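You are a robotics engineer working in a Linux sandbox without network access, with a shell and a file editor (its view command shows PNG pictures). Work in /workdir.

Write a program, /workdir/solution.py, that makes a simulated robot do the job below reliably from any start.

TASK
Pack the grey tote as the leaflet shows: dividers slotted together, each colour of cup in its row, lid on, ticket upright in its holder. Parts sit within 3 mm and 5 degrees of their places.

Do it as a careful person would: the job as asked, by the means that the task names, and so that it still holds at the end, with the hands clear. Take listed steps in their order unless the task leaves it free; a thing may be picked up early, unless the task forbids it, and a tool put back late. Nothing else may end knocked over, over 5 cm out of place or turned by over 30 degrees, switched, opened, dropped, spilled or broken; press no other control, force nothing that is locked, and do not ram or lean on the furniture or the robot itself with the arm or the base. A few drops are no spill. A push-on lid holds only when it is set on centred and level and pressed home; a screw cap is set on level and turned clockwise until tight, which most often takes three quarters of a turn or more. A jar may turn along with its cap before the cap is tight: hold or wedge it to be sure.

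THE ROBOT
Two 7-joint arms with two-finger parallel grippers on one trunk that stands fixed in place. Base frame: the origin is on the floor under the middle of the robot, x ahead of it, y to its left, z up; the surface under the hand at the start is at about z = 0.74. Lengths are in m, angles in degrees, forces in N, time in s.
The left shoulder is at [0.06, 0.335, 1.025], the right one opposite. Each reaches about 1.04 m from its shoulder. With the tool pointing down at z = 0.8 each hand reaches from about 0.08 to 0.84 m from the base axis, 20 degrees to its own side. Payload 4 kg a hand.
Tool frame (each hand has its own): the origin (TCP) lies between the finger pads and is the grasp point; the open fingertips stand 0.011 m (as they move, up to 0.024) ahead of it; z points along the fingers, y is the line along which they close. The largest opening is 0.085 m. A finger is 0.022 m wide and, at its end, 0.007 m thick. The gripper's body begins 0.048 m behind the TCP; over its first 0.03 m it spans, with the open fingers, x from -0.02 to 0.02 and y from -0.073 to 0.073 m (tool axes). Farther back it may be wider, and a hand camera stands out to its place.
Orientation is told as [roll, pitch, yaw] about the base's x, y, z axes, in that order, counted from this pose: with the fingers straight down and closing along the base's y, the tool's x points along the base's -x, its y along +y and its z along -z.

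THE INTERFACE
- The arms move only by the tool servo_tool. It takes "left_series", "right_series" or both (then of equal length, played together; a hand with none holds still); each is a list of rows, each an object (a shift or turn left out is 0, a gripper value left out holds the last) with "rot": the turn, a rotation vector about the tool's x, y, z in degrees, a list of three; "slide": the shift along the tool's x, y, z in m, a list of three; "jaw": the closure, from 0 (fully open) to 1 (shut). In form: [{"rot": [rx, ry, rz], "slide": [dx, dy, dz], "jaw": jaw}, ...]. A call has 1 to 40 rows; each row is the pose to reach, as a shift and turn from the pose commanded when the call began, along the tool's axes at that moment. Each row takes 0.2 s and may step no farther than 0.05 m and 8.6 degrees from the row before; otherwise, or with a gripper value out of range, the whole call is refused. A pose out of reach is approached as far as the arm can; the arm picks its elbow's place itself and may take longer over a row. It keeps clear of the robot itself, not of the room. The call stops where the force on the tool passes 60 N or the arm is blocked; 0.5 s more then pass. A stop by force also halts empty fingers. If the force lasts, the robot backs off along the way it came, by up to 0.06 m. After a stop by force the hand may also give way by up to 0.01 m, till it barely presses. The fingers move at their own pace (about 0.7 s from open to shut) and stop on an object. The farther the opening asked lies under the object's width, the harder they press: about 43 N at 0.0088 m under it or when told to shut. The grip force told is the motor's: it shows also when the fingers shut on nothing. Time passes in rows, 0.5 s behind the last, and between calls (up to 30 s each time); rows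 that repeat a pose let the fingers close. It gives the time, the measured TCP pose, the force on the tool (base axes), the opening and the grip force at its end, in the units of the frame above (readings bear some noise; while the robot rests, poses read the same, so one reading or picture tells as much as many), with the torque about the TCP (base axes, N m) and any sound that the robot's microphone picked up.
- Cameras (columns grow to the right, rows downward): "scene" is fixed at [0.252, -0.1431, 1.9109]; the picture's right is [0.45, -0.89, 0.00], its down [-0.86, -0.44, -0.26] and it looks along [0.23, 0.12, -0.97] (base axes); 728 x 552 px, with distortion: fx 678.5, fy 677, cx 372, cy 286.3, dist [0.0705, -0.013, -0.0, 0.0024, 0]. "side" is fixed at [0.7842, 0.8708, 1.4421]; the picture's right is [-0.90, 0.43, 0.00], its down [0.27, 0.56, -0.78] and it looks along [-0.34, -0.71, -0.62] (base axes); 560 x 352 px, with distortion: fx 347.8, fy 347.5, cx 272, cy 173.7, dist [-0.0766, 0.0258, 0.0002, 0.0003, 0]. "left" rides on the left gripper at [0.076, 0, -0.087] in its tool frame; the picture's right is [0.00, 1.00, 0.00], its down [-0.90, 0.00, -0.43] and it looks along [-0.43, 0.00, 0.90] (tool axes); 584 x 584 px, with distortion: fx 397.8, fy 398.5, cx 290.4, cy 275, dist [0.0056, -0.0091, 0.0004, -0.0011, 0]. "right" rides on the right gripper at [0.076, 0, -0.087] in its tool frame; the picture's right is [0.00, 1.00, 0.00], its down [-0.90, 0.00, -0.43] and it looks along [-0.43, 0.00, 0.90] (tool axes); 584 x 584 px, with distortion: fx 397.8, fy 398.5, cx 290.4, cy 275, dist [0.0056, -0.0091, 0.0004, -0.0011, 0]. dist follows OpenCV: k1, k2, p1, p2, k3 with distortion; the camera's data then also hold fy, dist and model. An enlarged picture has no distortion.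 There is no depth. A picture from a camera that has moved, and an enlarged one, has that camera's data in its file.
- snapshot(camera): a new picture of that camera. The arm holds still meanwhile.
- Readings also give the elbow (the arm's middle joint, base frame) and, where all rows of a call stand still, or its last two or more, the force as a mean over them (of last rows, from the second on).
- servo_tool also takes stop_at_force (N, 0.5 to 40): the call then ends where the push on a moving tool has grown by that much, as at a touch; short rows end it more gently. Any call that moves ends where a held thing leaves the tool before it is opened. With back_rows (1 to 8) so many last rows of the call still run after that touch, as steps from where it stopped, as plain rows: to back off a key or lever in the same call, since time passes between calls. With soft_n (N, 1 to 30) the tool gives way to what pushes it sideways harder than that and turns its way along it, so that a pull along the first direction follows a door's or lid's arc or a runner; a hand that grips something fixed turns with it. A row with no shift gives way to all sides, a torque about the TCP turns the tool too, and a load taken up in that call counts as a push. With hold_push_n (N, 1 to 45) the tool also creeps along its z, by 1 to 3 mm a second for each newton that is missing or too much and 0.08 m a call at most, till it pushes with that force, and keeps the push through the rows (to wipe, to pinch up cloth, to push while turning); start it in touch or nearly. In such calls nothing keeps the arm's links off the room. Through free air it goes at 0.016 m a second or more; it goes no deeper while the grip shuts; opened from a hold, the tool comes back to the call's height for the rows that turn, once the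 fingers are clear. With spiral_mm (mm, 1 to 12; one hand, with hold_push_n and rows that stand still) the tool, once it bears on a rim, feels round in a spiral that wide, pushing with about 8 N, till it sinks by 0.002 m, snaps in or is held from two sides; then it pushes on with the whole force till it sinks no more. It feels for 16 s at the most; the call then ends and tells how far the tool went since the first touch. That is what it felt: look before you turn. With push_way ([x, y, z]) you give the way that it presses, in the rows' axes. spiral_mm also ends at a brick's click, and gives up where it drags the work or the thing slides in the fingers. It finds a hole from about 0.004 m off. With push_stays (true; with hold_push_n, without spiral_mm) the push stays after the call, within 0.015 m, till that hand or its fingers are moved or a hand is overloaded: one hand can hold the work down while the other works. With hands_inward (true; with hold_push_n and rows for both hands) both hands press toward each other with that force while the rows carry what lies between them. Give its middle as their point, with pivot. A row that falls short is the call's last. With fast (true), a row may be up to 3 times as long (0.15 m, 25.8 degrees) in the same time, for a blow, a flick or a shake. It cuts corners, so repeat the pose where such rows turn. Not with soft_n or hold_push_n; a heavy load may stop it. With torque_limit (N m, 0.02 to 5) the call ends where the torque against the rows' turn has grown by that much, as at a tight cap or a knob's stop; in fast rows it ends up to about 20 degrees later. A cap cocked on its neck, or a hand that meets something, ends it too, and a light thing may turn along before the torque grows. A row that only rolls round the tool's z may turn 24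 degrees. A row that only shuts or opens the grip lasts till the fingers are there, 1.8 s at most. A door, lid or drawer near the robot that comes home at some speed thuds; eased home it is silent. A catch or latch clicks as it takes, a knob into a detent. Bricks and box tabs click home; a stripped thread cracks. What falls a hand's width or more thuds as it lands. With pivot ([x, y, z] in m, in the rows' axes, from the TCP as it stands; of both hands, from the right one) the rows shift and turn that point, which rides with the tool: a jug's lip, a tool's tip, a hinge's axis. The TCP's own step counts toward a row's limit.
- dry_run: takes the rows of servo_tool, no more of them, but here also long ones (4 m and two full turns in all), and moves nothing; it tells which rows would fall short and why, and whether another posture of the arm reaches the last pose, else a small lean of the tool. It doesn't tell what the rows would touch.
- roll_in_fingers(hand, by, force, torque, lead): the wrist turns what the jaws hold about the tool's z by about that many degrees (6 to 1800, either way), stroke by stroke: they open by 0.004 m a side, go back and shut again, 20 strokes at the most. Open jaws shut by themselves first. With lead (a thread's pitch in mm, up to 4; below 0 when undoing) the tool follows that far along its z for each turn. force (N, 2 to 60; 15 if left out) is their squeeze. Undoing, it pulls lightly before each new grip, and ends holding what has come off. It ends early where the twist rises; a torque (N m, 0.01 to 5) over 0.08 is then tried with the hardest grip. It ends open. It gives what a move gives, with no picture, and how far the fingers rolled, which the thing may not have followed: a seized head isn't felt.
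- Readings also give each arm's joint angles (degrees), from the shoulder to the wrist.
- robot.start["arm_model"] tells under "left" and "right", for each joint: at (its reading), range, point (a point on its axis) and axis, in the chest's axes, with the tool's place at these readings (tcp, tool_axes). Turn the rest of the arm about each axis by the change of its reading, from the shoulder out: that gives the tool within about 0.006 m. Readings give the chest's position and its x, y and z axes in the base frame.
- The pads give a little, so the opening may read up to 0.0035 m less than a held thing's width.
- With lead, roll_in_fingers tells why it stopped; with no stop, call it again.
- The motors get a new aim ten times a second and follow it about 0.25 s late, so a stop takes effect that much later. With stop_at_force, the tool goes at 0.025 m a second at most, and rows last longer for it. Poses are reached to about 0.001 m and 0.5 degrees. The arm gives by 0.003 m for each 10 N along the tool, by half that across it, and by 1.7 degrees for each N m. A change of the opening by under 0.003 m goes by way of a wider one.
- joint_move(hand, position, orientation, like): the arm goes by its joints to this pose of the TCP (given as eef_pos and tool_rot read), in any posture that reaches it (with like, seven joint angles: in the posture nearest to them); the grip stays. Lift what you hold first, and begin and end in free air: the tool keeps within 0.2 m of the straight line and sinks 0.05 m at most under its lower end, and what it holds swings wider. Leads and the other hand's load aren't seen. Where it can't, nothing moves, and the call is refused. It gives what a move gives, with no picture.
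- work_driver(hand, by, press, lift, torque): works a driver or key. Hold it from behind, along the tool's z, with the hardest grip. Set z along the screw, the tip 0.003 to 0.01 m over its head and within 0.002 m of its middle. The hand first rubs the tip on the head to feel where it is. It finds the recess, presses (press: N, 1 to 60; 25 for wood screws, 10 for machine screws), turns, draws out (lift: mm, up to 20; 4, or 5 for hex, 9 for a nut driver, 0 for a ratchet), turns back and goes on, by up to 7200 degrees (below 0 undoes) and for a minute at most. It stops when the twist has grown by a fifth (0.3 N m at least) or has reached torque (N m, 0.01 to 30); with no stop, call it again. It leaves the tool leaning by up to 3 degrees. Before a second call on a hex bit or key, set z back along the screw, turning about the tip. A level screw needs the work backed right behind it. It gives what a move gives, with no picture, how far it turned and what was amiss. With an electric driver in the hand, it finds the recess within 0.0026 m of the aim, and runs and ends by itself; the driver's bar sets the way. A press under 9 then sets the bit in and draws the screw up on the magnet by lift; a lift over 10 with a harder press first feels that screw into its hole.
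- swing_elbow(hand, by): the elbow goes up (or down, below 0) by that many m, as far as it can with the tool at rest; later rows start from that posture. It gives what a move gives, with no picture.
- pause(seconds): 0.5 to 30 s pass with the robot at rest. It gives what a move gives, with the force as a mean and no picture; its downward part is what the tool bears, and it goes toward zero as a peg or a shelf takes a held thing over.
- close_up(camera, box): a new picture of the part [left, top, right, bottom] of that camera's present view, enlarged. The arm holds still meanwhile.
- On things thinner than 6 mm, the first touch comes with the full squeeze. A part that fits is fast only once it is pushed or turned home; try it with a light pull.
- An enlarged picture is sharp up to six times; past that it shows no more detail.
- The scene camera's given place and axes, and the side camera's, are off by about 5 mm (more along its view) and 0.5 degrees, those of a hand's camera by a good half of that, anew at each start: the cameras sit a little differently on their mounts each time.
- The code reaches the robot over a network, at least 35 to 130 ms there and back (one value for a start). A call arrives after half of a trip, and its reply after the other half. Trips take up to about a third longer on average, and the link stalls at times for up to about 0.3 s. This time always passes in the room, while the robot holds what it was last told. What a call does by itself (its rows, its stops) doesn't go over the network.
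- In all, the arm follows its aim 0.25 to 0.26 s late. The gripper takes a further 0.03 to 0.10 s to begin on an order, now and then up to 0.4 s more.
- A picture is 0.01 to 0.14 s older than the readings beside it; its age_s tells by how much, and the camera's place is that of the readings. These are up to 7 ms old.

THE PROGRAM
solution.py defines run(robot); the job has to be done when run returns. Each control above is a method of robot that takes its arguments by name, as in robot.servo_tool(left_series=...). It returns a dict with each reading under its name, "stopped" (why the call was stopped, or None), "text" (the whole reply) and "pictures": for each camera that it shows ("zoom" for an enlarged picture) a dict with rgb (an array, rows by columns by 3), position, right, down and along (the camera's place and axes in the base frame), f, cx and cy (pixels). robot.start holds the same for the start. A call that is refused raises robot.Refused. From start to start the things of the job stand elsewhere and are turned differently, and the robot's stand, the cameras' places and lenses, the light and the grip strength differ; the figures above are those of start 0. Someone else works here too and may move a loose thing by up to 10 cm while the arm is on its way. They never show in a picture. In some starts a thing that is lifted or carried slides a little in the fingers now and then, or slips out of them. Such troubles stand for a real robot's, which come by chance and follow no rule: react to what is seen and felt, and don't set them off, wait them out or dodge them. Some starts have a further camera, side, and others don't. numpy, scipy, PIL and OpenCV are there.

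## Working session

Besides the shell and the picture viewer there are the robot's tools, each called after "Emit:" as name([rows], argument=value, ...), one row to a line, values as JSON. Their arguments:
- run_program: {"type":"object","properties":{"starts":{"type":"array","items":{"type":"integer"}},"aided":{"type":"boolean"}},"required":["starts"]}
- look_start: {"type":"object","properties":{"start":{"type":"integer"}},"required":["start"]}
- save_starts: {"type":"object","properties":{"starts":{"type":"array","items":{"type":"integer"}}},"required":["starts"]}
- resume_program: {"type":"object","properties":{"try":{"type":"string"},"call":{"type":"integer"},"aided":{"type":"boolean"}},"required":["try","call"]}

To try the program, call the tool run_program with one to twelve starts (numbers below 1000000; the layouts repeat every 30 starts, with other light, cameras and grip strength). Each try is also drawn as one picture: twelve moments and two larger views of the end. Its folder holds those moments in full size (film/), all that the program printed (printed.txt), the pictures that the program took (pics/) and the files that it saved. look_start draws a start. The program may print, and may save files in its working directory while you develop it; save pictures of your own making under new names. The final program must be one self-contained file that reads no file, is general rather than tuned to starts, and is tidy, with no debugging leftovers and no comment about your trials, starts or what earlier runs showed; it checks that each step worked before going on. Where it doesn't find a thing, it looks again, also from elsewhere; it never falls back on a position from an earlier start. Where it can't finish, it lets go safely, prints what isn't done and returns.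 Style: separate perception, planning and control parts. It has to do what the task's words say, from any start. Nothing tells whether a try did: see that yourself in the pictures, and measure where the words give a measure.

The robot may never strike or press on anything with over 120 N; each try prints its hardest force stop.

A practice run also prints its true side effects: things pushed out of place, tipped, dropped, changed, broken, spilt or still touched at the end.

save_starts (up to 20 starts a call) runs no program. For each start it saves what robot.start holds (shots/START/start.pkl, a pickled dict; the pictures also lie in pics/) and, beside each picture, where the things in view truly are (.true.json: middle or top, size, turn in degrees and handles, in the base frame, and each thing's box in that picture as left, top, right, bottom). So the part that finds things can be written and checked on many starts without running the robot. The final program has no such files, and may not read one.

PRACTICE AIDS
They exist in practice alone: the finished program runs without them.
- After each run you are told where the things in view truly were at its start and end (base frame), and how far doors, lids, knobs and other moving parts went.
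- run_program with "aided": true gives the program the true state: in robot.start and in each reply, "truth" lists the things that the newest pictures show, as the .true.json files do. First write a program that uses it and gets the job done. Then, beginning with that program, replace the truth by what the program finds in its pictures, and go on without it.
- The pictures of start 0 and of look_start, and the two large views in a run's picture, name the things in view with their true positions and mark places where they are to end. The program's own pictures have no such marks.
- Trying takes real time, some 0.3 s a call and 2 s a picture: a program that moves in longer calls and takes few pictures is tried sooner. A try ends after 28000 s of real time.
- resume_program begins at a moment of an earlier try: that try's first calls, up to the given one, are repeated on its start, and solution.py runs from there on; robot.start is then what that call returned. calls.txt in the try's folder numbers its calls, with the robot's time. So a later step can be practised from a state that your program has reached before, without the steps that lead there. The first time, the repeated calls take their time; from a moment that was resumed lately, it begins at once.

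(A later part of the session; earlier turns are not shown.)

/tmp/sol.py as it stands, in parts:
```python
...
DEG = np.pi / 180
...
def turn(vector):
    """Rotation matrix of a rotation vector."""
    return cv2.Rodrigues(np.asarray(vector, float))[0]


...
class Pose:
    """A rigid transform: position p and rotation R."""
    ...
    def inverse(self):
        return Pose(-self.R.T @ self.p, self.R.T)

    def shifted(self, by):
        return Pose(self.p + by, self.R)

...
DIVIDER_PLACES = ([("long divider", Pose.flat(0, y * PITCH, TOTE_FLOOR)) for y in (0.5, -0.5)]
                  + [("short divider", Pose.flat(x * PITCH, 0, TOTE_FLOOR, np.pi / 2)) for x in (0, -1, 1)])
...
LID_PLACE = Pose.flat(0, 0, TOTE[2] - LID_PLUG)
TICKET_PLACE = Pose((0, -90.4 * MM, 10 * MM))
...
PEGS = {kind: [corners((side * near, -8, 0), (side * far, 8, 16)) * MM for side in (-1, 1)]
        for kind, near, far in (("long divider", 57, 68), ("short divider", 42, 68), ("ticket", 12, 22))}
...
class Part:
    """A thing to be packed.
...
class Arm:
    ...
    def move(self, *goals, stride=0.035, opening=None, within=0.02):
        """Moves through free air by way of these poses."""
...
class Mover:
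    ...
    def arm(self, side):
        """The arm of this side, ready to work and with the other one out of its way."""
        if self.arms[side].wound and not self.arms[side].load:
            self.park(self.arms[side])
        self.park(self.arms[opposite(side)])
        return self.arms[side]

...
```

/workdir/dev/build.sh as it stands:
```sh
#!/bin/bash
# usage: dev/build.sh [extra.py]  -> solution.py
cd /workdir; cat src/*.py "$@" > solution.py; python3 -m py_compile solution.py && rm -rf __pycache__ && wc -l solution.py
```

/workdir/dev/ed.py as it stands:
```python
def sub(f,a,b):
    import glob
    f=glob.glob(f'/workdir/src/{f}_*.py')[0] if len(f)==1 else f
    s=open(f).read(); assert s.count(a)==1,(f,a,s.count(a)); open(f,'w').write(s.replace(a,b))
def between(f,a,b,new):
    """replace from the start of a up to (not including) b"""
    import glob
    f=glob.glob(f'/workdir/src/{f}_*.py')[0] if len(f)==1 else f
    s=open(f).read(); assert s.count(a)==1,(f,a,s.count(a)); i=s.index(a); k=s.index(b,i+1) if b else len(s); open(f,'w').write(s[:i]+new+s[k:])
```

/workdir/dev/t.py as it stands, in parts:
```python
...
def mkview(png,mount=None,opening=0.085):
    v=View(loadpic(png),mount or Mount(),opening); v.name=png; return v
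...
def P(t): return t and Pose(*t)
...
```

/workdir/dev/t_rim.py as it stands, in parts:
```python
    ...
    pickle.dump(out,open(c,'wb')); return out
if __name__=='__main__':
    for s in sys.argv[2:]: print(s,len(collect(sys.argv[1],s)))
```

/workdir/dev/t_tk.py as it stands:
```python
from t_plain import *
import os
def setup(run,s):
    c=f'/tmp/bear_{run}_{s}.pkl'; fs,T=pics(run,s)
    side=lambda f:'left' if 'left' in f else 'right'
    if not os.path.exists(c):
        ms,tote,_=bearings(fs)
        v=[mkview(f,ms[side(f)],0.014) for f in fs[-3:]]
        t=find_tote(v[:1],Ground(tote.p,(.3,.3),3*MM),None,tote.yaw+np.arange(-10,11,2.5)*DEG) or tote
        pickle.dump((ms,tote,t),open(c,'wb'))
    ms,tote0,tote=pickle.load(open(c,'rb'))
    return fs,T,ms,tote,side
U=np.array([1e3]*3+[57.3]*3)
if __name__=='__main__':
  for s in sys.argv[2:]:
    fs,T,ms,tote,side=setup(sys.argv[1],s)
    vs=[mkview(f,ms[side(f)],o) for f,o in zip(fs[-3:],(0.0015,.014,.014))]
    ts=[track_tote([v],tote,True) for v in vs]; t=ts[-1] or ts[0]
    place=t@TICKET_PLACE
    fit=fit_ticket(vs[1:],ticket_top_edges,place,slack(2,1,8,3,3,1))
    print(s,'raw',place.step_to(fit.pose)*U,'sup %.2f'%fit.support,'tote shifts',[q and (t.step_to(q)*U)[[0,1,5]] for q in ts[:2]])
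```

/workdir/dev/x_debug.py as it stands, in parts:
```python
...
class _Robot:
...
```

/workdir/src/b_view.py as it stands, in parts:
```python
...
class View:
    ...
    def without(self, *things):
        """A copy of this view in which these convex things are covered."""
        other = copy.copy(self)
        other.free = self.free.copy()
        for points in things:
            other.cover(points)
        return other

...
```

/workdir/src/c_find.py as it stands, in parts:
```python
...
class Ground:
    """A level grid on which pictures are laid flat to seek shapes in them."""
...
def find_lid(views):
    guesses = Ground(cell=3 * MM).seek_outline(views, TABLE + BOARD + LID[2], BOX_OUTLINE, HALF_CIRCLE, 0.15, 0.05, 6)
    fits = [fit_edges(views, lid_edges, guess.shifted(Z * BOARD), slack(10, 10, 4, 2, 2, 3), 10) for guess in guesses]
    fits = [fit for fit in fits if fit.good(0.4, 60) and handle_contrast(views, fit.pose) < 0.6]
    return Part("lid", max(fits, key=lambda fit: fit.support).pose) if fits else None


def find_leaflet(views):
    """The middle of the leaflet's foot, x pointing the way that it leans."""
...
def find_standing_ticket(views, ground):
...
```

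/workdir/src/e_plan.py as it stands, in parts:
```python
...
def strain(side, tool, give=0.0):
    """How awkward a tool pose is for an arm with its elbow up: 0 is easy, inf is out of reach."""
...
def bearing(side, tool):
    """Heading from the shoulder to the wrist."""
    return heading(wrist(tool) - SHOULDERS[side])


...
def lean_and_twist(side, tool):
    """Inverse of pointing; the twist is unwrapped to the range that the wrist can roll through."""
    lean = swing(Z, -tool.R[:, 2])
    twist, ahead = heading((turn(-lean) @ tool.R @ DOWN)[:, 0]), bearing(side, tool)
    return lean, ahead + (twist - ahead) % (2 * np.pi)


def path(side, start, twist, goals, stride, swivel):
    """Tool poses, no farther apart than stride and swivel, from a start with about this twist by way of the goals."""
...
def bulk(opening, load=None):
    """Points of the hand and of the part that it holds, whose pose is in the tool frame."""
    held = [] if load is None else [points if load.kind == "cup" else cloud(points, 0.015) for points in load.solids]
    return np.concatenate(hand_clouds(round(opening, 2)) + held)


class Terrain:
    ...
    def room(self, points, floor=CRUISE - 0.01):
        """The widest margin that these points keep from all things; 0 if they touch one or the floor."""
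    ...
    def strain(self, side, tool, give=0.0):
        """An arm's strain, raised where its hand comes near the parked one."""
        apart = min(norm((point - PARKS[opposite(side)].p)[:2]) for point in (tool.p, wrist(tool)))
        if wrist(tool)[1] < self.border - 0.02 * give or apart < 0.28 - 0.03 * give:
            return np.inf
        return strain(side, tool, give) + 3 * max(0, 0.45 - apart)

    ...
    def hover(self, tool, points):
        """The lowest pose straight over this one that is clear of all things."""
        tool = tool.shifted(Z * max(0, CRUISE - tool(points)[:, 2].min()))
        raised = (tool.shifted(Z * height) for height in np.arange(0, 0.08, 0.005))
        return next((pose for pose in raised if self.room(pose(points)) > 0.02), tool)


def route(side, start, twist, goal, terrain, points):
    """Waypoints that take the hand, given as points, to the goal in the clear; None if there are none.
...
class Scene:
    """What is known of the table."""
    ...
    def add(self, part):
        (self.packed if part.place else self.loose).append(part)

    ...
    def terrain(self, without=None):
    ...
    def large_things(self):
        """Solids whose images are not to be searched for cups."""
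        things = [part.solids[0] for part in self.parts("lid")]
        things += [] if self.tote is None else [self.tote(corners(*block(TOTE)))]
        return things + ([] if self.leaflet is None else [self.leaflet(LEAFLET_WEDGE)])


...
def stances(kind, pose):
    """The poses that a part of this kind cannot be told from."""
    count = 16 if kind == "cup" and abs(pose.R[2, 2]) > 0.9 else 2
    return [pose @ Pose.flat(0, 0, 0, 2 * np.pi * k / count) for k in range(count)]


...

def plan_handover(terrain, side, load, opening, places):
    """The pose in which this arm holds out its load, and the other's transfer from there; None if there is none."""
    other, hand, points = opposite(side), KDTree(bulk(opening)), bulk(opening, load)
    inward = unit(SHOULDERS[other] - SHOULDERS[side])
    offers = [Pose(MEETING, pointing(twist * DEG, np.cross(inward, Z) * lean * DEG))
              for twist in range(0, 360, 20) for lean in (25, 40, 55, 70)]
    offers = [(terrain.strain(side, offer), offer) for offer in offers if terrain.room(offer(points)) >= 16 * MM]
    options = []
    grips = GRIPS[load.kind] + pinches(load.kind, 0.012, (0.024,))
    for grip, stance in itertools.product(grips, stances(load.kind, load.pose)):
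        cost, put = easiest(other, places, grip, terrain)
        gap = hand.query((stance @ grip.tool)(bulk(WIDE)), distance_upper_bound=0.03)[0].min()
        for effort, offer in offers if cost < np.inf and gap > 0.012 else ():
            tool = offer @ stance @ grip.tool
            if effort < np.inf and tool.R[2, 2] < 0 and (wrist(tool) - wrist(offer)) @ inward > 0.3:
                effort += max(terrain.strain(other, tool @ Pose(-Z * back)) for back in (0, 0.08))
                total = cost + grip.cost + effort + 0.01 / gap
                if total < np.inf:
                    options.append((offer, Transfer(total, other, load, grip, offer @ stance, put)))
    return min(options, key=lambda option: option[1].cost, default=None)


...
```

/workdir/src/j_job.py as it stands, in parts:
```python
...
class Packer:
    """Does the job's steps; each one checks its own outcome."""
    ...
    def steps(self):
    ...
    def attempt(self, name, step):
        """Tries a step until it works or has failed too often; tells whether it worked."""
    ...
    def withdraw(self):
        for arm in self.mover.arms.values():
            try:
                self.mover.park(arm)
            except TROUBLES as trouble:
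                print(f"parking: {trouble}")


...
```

```bash
cd /workdir/dev && cat > t_226.py <<'EOF'
from t import *
st=pickle.load(open('/workdir/shots/16/start.pkl','rb')); M=st['arm_model']['right']
def fk(side,J):
    M=st['arm_model'][side]; T=Pose()
    for j,a in zip(M['joints'],J):
        p=np.array(j['point']); T=T@Pose(p,turn(np.array(j['axis'])*(a-j['at'])*DEG))@Pose(-p)
    return (T@Pose(M['tcp'],np.array(M['tool_axes']).T)).shifted(np.array(st['chest position']))
if __name__=='__main__':
    print(M.keys())
    J=[-40,44,-77,102,9,24,159]; tool=fk('right',J); print(tool.p,tool.R)
    e=pickle.load(open('/workdir/runs/031_start226/data.pkl','rb'))[32]; sc=e['scene']
    scene=Scene(P(sc['tote']),P(sc['leaflet']),[Part(k,P(p),c) for k,p,c in sc['loose']],[Part(k,P(p),c,P(q)) for k,p,c,q in sc['packed']],border=sc['border'])
    load=Part(e['load'][0],Pose(*e['load'][1:]),stray=True); print(e['tag'],load.kind,len(scene.packed))
    place=DIVIDER_PLACES[len(scene.packed)][1]; ter=scene.terrain()
    offer,tr=plan_handover(ter,'left',load,e['opening'],stances(load.kind,scene.tote@place))
    pl=tr.taken@tr.grip.tool; print('planned',pl.p,pl.R,tr.cost)
    goal=tr.put@tr.grip.tool; pts=bulk(.003,replace(load,pose=tr.grip.tool.inverse())); goal=ter.hover(goal,pts)
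    twist=bearing('right',tool)+np.pi+J[6]*DEG
    for t in (tool,pl,goal):
        l,tw=lean_and_twist('right',t); print('lean',l/DEG,'twist',tw/DEG,'bearing',bearing('right',t)/DEG,[ter.strain('right',t,g) for g in (0,.5,1)])
    print('arm twist',twist/DEG,route('right',tool,twist,goal,ter,pts))
    for s in path('right',tool,twist,[goal],.02,8*DEG): print(s.p,round(lean_and_twist('right',s)[1]/DEG),round(ter.strain('right',s,1),2),ter.room(s(pts)),end=' | ')
EOF
python3 t_226.py; grep -c HANDOVER ../runs/*/log.txt | grep -v ":0" | wc -l;  grep -h "HANDOVER" ../runs/*/log.txt | wc -l; grep "REGROUP.*no clear way" ../runs/02[3-9]*/log.txt ../runs/03*/log.txt
```

```text
dict_keys(['at', 'range', 'point', 'axis', 'slides', 'tcp', 'tool_axes'])
14
22
../runs/024_start125/log.txt:[428] REGROUP the left arm has no clear way
../runs/024_start125/log.txt:[434] REGROUP the left arm has no clear way
../runs/031_start226/log.txt:[138] REGROUP the right arm has no clear wayTraceback (most recent call last):
  File "/workdir/dev/t_226.py", line 10, in <module>
    J=[-40,44,-77,102,9,24,159]; tool=fk('right',J); print(tool.p,tool.R)
                                      ~~^^^^^^^^^^^
  File "/workdir/dev/t_226.py", line 5, in fk
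    for j,a in zip(M['joints'],J):
                   ~^^^^^^^^^^
KeyError: 'joints'
```

```bash
cd /workdir/dev && python3 - <<'EOF'
from ed import *
sub('t_226.py','''    for j,a in zip(M['joints'],J):
        p=np.array(j['point']); T=T@Pose(p,turn(np.array(j['axis'])*(a-j['at'])*DEG))@Pose(-p)''','''    for p,ax,at,a in zip(M['point'],M['axis'],M['at'],J):
        p=np.array(p); T=T@Pose(p,turn(np.array(ax)*(a-at)*DEG))@Pose(-p)''')
sub('t_226.py','print(M.keys())','print(M["range"])')
EOF
python3 t_226.py
```

```text
[[-175.0, 175.0], [-126.0, 126.0], [-175.0, 175.0], [2.0, 145.0], [-175.0, 175.0], [-117.0, 117.0], [-175.0, 175.0]]
[ 0.57 -0.06  1.06] [[-0.93 -0.17  0.32]
 [ 0.14  0.66  0.74]
 [-0.34  0.73 -0.59]]
pack/fill/hand_over long divider 1
planned [ 0.57 -0.07  1.06] [[-0.93 -0.18  0.32]
 [ 0.12  0.66  0.74]
 [-0.34  0.73 -0.6 ]] 2.973854081993436
lean [ 49.44 -21.52   0.  ] twist 361.2622848019574 bearing 6.039820577742486 [inf, np.float64(1.1440671430807663), np.float64(1.1440671430807663)]
lean [ 49.1  -21.15   0.  ] twist 362.0140503535042 bearing 5.639138045475895 [np.float64(1.125273925031404), np.float64(1.125273925031404), np.float64(1.125273925031404)]
lean [  9.05 -17.84   0.  ] twist 206.8989076141457 bearing 45.88032881660804 [0.0, 0.0, 0.0]
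arm twist 345.03982057774255 None
[ 0.57 -0.06  1.05] 355 1.23 0.028 | [ 0.57 -0.05  1.04] 349 1.33 0.028 | [ 0.56 -0.04  1.04] 343 1.42 0.028 | [ 0.56 -0.03  1.03] 337 inf 0.028 | [ 0.56 -0.03  1.02] 330 inf 0.028 | [ 0.56 -0.02  1.01] 324 inf 0.028 | [ 0.56 -0.01  1.01] 318 1.32 0.028 | [ 0.56 -0.01  1.  ] 312 1.19 0.028 | [0.56 0.   0.99] 306 1.05 0.028 | [0.56 0.01 0.98] 300 0.9 0.028 | [0.56 0.02 0.98] 293 0.73 0.028 | [0.56 0.02 0.97] 287 0.55 0.028 | [0.56 0.03 0.96] 281 0.39 0.028 | [0.55 0.04 0.95] 275 0.28 0.028 | [0.55 0.04 0.94] 269 0.28 0.028 | [0.55 0.05 0.94] 262 0.27 0.028 | [0.55 0.06 0.93] 256 0.25 0.028 | [0.55 0.07 0.92] 250 0.23 0.028 | [0.55 0.07 0.91] 244 0.19 0.028 | [0.55 0.08 0.91] 238 0.15 0.028 | [0.55 0.09 0.9 ] 232 0.1 0.028 | [0.55 0.09 0.89] 225 0.04 0.028 | [0.55 0.1  0.88] 219 0.0 0.028 | [0.55 0.11 0.88] 213 0.0 0.028 | [0.55 0.12 0.87] 207 0.0 0.028 | 
```

```bash
cd /workdir && cat > /tmp/e.py <<'EOF'
import sys; sys.path.insert(0,'dev')
from ed import *
sub('e','''    return min(options, key=lambda option: option[1].cost, default=None)
''','''    options.sort(key=lambda option: option[1].cost)
    return next((option for option in options[:12] if has_way(terrain, option[1])), None)
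''')
sub('e','''def plan_handover(terrain,''','''def has_way(terrain, transfer):
    """Whether there is a clear way from where a transfer begins to over where it ends."""
    tool, points = transfer.taken @ transfer.grip.tool, bulk(0.0, transfer.load)
    goal = terrain.hover(transfer.put @ transfer.grip.tool, points)
    return route(transfer.side, tool, lean_and_twist(transfer.side, tool)[1], goal, terrain, points) is not None


def plan_handover(terrain,''')
EOF
python3 /tmp/e.py && dev/build.sh && cd dev && python3 t_226.py | head -14 | cut -c1-200; cat > t_ho.py <<'EOF'
from t import *
for f in sorted(glob.glob('/workdir/runs/0[23]*/data.pkl')):
    for e in pickle.load(open(f,'rb')):
        if e['tag'].endswith('hand_over') and 'scene' in e:
            sc=e['scene']; scene=Scene(P(sc['tote']),P(sc['leaflet']),[Part(k,P(p),c) for k,p,c in sc['loose']],[Part(k,P(p),c,P(q)) for k,p,c,q in sc['packed']],border=sc['border'])
            load=Part(e['load'][0],Pose(*e['load'][1:]),stray=True); place=TICKET_PLACE if load.kind=='ticket' else DIVIDER_PLACES[len(scene.packed)][1]; ter=scene.terrain(); r=[]
            for hw in (has_way,lambda *a:True):
                sol.has_way=hw; t=time.time(); p=plan_handover(ter,e['side'],load,e['opening'],stances(load.kind,scene.tote@place)); r.append((p and round(float(p[1].cost),2),round(time.time()-t,1)))
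            print(f.split('/')[-2],load.kind,e['side'],r)
EOF
python3 t_ho.py
```

```text
2573 solution.py
[[-175.0, 175.0], [-126.0, 126.0], [-175.0, 175.0], [2.0, 145.0], [-175.0, 175.0], [-117.0, 117.0], [-175.0, 175.0]]
[ 0.57 -0.06  1.06] [[-0.93 -0.17  0.32]
 [ 0.14  0.66  0.74]
 [-0.34  0.73 -0.59]]
pack/fill/hand_over long divider 1
planned [ 0.57 -0.04  1.02] [[ 0.98  0.1   0.16]
 [-0.06 -0.64  0.77]
 [ 0.18 -0.77 -0.62]] 3.0362213639733406
lean [ 49.44 -21.52   0.  ] twist 361.2622848019574 bearing 6.039820577742486 [inf, np.float64(1.1440671430807663), np.float64(1.1440671430807663)]
lean [ 50.71 -10.56   0.  ] twist 181.13865408079218 bearing 6.608685385160907 [np.float64(0.35874571964431073), np.float64(0.35874571964431073), np.float64(0.35874571964431073)]
lean [-4.52  8.92  0.  ] twist 206.8989076141457 bearing 42.05846523909093 [np.float64(0.41434174182693795), np.float64(0.41434174182693795), np.float64(0.41434174182693795)]
arm twist 345.03982057774255 None
[ 0.57 -0.06  1.05] 356 1.23 0.028 | [ 0.56 -0.05  1.05] 350 1.31 0.028 | [ 0.56 -0.04  1.04] 345 1.39 0.028 | [ 0.56 -0.04  1.03] 339 inf 0.028 | [ 0.56 -0.03  1.02] 334 inf 0.028 | [ 0.56 -0.03  1.0
022_start140 long divider left [(1.73, 0.6), (1.73, 0.5)]
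023_start125 long divider left [(1.43, 0.4), (1.43, 0.4)]
023_start125 short divider left [(1.95, 0.4), (1.95, 0.4)]
023_start125 short divider left [(3.81, 0.3), (3.81, 0.3)]
023_start125 short divider right [(1.77, 0.3), (1.77, 0.4)]
023_start126 short divider left [(1.75, 0.4), (1.75, 0.4)]
023_start140 long divider left [(2.3, 0.6), (2.3, 0.5)]
023_start140 long divider left [(1.86, 0.8), (1.86, 0.6)]
024_start126 long divider left [(1.92, 0.6), (1.92, 0.6)]
024_start126 short divider left [(2.39, 0.3), (2.39, 0.3)]
024_start140 long divider left [(2.72, 0.5), (2.72, 0.5)]
024_start147 short divider left [(2.5, 0.3), (2.5, 0.3)]
025_start123 long divider left [(2.39, 0.5), (2.39, 0.5)]
025_start123 short divider left [(3.81, 0.3), (3.81, 0.3)]
025_start123 short divider left [(4.63, 0.3), (4.63, 0.3)]
025_start125 long divider left [(2.36, 0.5), (2.36, 0.5)]
025_start125 short divider left [(5.54, 0.2), (5.54, 0.2)]
025_start126 long divider left [(1.92, 0.4), (1.92, 0.3)]
028_start207 short divider left [(3.68, 0.2), (3.68, 0.1)]
031_start210 long divider left [(2.59, 0.3), (2.59, 0.3)]
031_start226 long divider left [(3.04, 0.2), (2.97, 0.2)]
```

```bash
cd /workdir/dev && cat > mkresume.py <<'EOF'
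"""writes x_resume.py: state after the lid of a plain run, for resume_program"""
from t_tk import *
run,s,mode=sys.argv[1:4]
fs,T,ms,tote,side=setup(run,s)
vs=[mkview(f,ms[side(f)]) for f in fs[:8]]
sc=Scene(tote,loose=[find_lid(vs)]); lf=find_leaflet([v.without(*sc.large_things()) for v in vs]); tk=find_standing_ticket(vs,Ground())
R=lambda p:f'Pose({p.p.tolist()}, {p.R.tolist()})'
open('x_resume.py','w').write(f'''

def run(robot):
    P = Packer(_Robot(robot)); sc = P.scene
    for side, e in (('left', {R(ms['left'].error)}), ('right', {R(ms['right'].error)})):
        m = P.mover.arms[side].mount; m.error, m.known = e, True
    sc.tote, sc.leaflet = {R(tote)}, {R(lf)}
    tk = {R(tk.pose)}
    sc.pegs += map(tk, PEGS['ticket']); P.scout.leads.append(tk)
    sc.add(Part('lid', sc.tote @ LID_PLACE, place=LID_PLACE))
    sc.add(Part('ticket', sc.tote @ TICKET_PLACE, place=TICKET_PLACE) if {mode=='packed'} else Part('ticket', tk))
    print(P.attempt(*list(P.steps())[-1])); P.withdraw()
    raise SystemExit('probe only')
''')
EOF
python3 mkresume.py 034 302 packed && cd .. && dev/build.sh dev/x_debug.py dev/x_resume.py
```

```text
2657 solution.py
```

Emit:
resume_program(try="034_start302", call=692)

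```text
start 302: the program crashed; ended at 1116 s after 9 calls; force stops 0; side effects: none; picture: runs/036_start302/film.png
truly, at the start (base frame, m): grey tote middle [0.605, 0.057, 0.769], turned -102.0 degrees; long divider middle [0.52, 0.371, 0.766], turned -90.0 degrees; long divider middle [0.547, 0.371, 0.766], turned -90.0 degrees; short divider middle [0.44, 0.408, 0.766], turned -90.0 degrees; short divider middle [0.467, 0.408, 0.766], turned -90.0 degrees; short divider middle [0.494, 0.371, 0.766], turned -90.0 degrees; white tasting cup middle [0.705, -0.411, 0.771], turned -27.0 degrees; white tasting cup middle [0.534, -0.125, 0.761], turned 4.0 degrees; white tasting cup middle [0.446, 0.001, 0.763], turned -168.0 degrees; white tasting cup middle [0.541, -0.492, 0.763], turned -169.0 degrees; green tasting cup middle [0.636, -0.144, 0.763], turned 29.0 degrees; green tasting cup middle [0.625, -0.269, 0.771], turned 31.0 degrees; green tasting cup middle [0.559, -0.382, 0.771], turned 142.0 degrees; green tasting cup middle [0.459, -0.196, 0.771], turned -149.0 degrees; blue tasting cup middle [0.48, -0.421, 0.771], turned 2.0 degrees; blue tasting cup middle [0.707, -0.126, 0.763], turned 4.0 degrees
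truly, at the end (base frame, m): grey tote middle [0.604, 0.056, 0.769], turned -102.0 degrees; tote lid middle [0.606, 0.055, 0.807], turned 78.0 degrees; yellow ticket middle [0.519, 0.073, 0.786], turned -102.0 degrees; cup board middle [0.608, -0.302, 0.744], turned -90.0 degrees
True
probe only
```

```bash
cd /workdir/dev && cat > x_lean.py <<'EOF'

# ---- development only: the first time, the ticket is left outside its holder
_slide, _once = Packer.slide_ticket_in, []
def _slide2(s, arm, put):
    if _once: return _slide(s, arm, put)
    _once.append(1); _slide(s, arm, put.shifted(-Y * 0.009))
    arm.move(s.scene.tote @ Pose(put.p + (0, -0.0085, -0.008), turn(X * -6 * DEG) @ put.R) @ arm.grip.tool, stride=0.003)
Packer.slide_ticket_in = _slide2
EOF
python3 mkresume.py 034 302 loose && cd .. && dev/build.sh dev/x_debug.py dev/x_lean.py dev/x_resume.py
```

```text
2665 solution.py
```

Emit:
resume_program(try="034_start302", call=659)

```text
start 302: the program crashed; ended at 1186 s after 90 calls; force stops 0; side effects: none; picture: runs/037_start302/film.png
truly, at the start (base frame, m): grey tote middle [0.605, 0.057, 0.769], turned -102.0 degrees; long divider middle [0.52, 0.371, 0.766], turned -90.0 degrees; long divider middle [0.547, 0.371, 0.766], turned -90.0 degrees; short divider middle [0.44, 0.408, 0.766], turned -90.0 degrees; short divider middle [0.467, 0.408, 0.766], turned -90.0 degrees; short divider middle [0.494, 0.371, 0.766], turned -90.0 degrees; white tasting cup middle [0.705, -0.411, 0.771], turned -27.0 degrees; white tasting cup middle [0.534, -0.125, 0.761], turned 4.0 degrees; white tasting cup middle [0.446, 0.001, 0.763], turned -168.0 degrees; white tasting cup middle [0.541, -0.492, 0.763], turned -169.0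 degrees; green tasting cup middle [0.636, -0.144, 0.763], turned 29.0 degrees; green tasting cup middle [0.625, -0.269, 0.771], turned 31.0 degrees; green tasting cup middle [0.559, -0.382, 0.771], turned 142.0 degrees; green tasting cup middle [0.459, -0.196, 0.771], turned -149.0 degrees; blue tasting cup middle [0.48, -0.421, 0.771], turned 2.0 degrees; blue tasting cup middle [0.707, -0.126, 0.763], turned 4.0 degrees
truly, at the end (base frame, m): grey tote middle [0.604, 0.056, 0.769], turned -102.0 degrees; long divider middle [0.636, 0.049, 0.762], turned 78.0 degrees; long divider middle [0.579, 0.061, 0.762], turned 78.0 degrees; short divider middle [0.608, 0.055, 0.762], turned 168.0 degrees; short divider middle [0.62, 0.112, 0.762], turned 168.0 degrees; short divider middle [0.596, -0.002, 0.762], turned 168.0 degrees; white tasting cup middle [0.544, 0.038, 0.767], turned 27.0 degrees; white tasting cup middle [0.533, -0.019, 0.767], turned 24.0 degrees; white tasting cup middle [0.569, 0.153, 0.767], turned 112.0 degrees; white tasting cup middle [0.556, 0.094, 0.767], turned -92.0 degrees; green tasting cup middle [0.624, 0.14, 0.767], turned 85.0 degrees; green tasting cup middle [0.613, 0.083, 0.767], turned 176.0 degrees; green tasting cup middle [0.601, 0.026, 0.767], turned -139.0 degrees; green tasting cup middle [0.589, -0.031, 0.767], turned -30.0 degrees; blue tasting cup middle [0.66, 0.015, 0.767], turned -147.0 degrees; blue tasting cup middle [0.682, 0.128, 0.767], turned 95.0 degrees
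the ticket: the ticket is not in its place
True
probe only
```

```bash
cd /workdir && dev/build.sh; grep -v "^\[[0-9]*\]    servo\|TOTE" runs/037_start302/log.txt | cut -c1-150 | tail -32; grep servo runs/037_start302/log.txt | tail -20 | cut -c1-130; python3 - <<'EOF'
import cv2,glob,numpy as np,os
fs=sorted([f for f in glob.glob('runs/037_start302/pics/*.png') if '000_' not in f],key=lambda f:int(os.path.basename(f).split('_')[0]))
ims=[cv2.imread(f)[:400,60:540] for f in (fs[4],fs[-3],fs[-2])]
cv2.imwrite('v/a.png',np.clip(255*(np.hstack(ims)/255.)**.7,0,255).astype(np.uint8))
EOF
```

```text
2573 solution.py
[8] MEASURE ticket [434.7 259.7 748.2] yaw 90.6 tilt 0.8 shift [-0.  0.  0.]
[12] LOWER left -0.7
[13] GRIP 1.6
[16]    look 3 l fill/_slide2/slide_ticket_in/look_at_tote
[22] LOWER left -0.0
[30] THREAD True left -0.6
[36]    look 4 l pack/sits/inspect/close_views
[37]    swing l 0  [508.   98.2 909. ] w14.0 el2 F [-0.3  0.7  0.2] J [23, 25, -4, 104, 0, 35, 141] L461  
[40]    look 5 l pack/sits/inspect/close_views
[40] PACKED ticket None
[42]    look 6 l pack/sits/inspect/views_across
[44]    look 7 l pack/sits/inspect/views_across
[46]    look 8 l pack/sits/inspect/views_across
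[46] PACKED ticket None
[48]    look 9 l inspect/search/seek_plate/views_across
[51]    look 10 l inspect/search/seek_plate/views_across
[54]    look 11 l inspect/search/seek_plate/views_across
[54] SEEK ticket [507.1  75.9 740.8] yaw 78.2 tilt 9.4
[54] REGROUP the ticket is not in its place
[56]    look 12 l fill/choose/parts/views_across
[58]    look 13 l fill/choose/parts/views_across
[60]    look 14 l fill/choose/parts/views_across
[60] MEASURE ticket [507.6  75.6 740.3] yaw 78.4 tilt 8.8 shift [ 0.5 -0.3 -0.4]
[60] TAKE ticket [507.6  75.6 740.3] yaw 78.4 tilt 8.8 left c4.3 x0 free 10 pitch -0
[65] LOWER left -0.6
[68] GRIP 1.2
[71]    look 15 l fill/_slide2/slide_ticket_in/look_at_tote
[75] LOWER left 1.3
[80] THREAD True left 0.8
[85]    look 16 l pack/sits/inspect/close_views
[88]    look 17 l pack/sits/inspect/close_views
[88] PACKED ticket [-0.7 -0.1  0.   0.8  0.2 -0. ]
[68]    servo l 1  [521.3  72.8 828.2] w1.2 el2 F [-0.3  0.7  0.9] J [26, 48, -2, 76, -1, 65, 74] L585  
[69]    servo l 8  [519.6  73.4 920.3] w1.2 el3 F [-0.4 -0.1  0.2] J [26, 42, -3, 70, -1, 77, 73] L607  
[70]    servo l 4  [611.8 108.  996.1] w1.2 el5 F [ 0.3 -0.2 -0.2] J [13, 39, -4, 60, -10, 78, 80] L639  
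[72]    servo l 4  [514.6  72.7 918.5] w1.2 el2 F [-0.4  0.1  0.2] J [28, 35, -2, 82, 1, 63, 72] L562  
[73]    servo l 2  [515.1  73.7 906.2] w1.2 el1 F [-0.3  0.5 -1.1] J [28, 36, -2, 83, 1, 61, 72] L558  
[74]    servo l 1  [515.4  73.6 906.5] w1.2 el1 F [-0.1 -0.8 -0.8] J [28, 36, -2, 83, 1, 61, 72] L558  
[75]    servo l 2 {'stop_at_force': 3.5} [515.3  73.5 881.7] w1.2 el2 F [-0.5  0.1 -0.3] J [28, 38, -2, 85, 1, 58, 71] L550  
[76]    servo l 1  [519.6  73.7 884.7] w1.2 el2 F [-0.4  0.9 -0.9] J [28, 38, -2, 84, 1, 59, 72] L554  
[77]    servo l 1  [518.7  73.4 883.7] w1.2 el2 F [ 0.8  0.1 -0.7] J [28, 38, -2, 84, 1, 58, 72] L554  
[78]    servo l 1  [518.8  72.6 883.8] w1.2 el2 F [-0.1  0.6 -0.2] J [28, 38, -2, 84, 1, 58, 72] L554  
[79]    servo l 13 {'stop_at_force': 3.5} [520.2  72.7 858. ] w1.2 el2 F [ 0.4  0.  -0.5] J [28, 40, -2, 85, 2, 55, 71] L548  
[80]    servo l 7 {'stop_at_force': 5} [519.3  72.1 839.2] w1.2 el3 F [-0.2 -0.1 -0.7] J [28, 41, -2, 86, 2, 52, 71] L543  
[81]    servo l 1 {'stop_at_force': 4} [520.   72.5 839.9] w1.2 el3 F [-0.2 -0.2 -0.2] J [28, 41, -2, 86, 2, 52, 71] L543  
[82]    servo l 1  [519.7  72.6 839.3] w10.2 el3 F [ 0.7  0.1 -0.2] J [28, 42, -2, 86, 2, 53, 71] L544  
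[83]    servo l 3  [519.8  72.6 864.3] w10.2 el1 F [-0.1 -0.1 -0.5] J [28, 39, -1, 85, 1, 56, 72] L550  
[84]    servo l 12  [516.5  96.5 914.2] w10.2 el11 F [ 0.9 -0.8 -0.3] J [11, 28, -22, 102, 14, 38, 128] L471  
[86]    servo l 16  [514.2  80.1 914.7] w10.2 el1 F [0.  0.2 0.8] J [30, 34, 3, 84, -4, 60, 47] L552  
[87]    servo l 11  [512.6  68.6 915.5] w10.2 el14 F [-0.1  0.1 -0.7] J [40, 42, 20, 71, -14, 78, -12] L605  
[89]    servo l 16  [292.  550.5 996. ] w10.2 el6 F [ 0.8 -0.3 -0.4] J [3, 6, 51, 112, -4, 64, 8] L424  
[90]    servo l 1  [ 278.1  580.1 1000.7] w10.2 el9 F [-0.5  0.9  0.3] J [0, 8, 56, 110, -8, 66, 14] L435  
```

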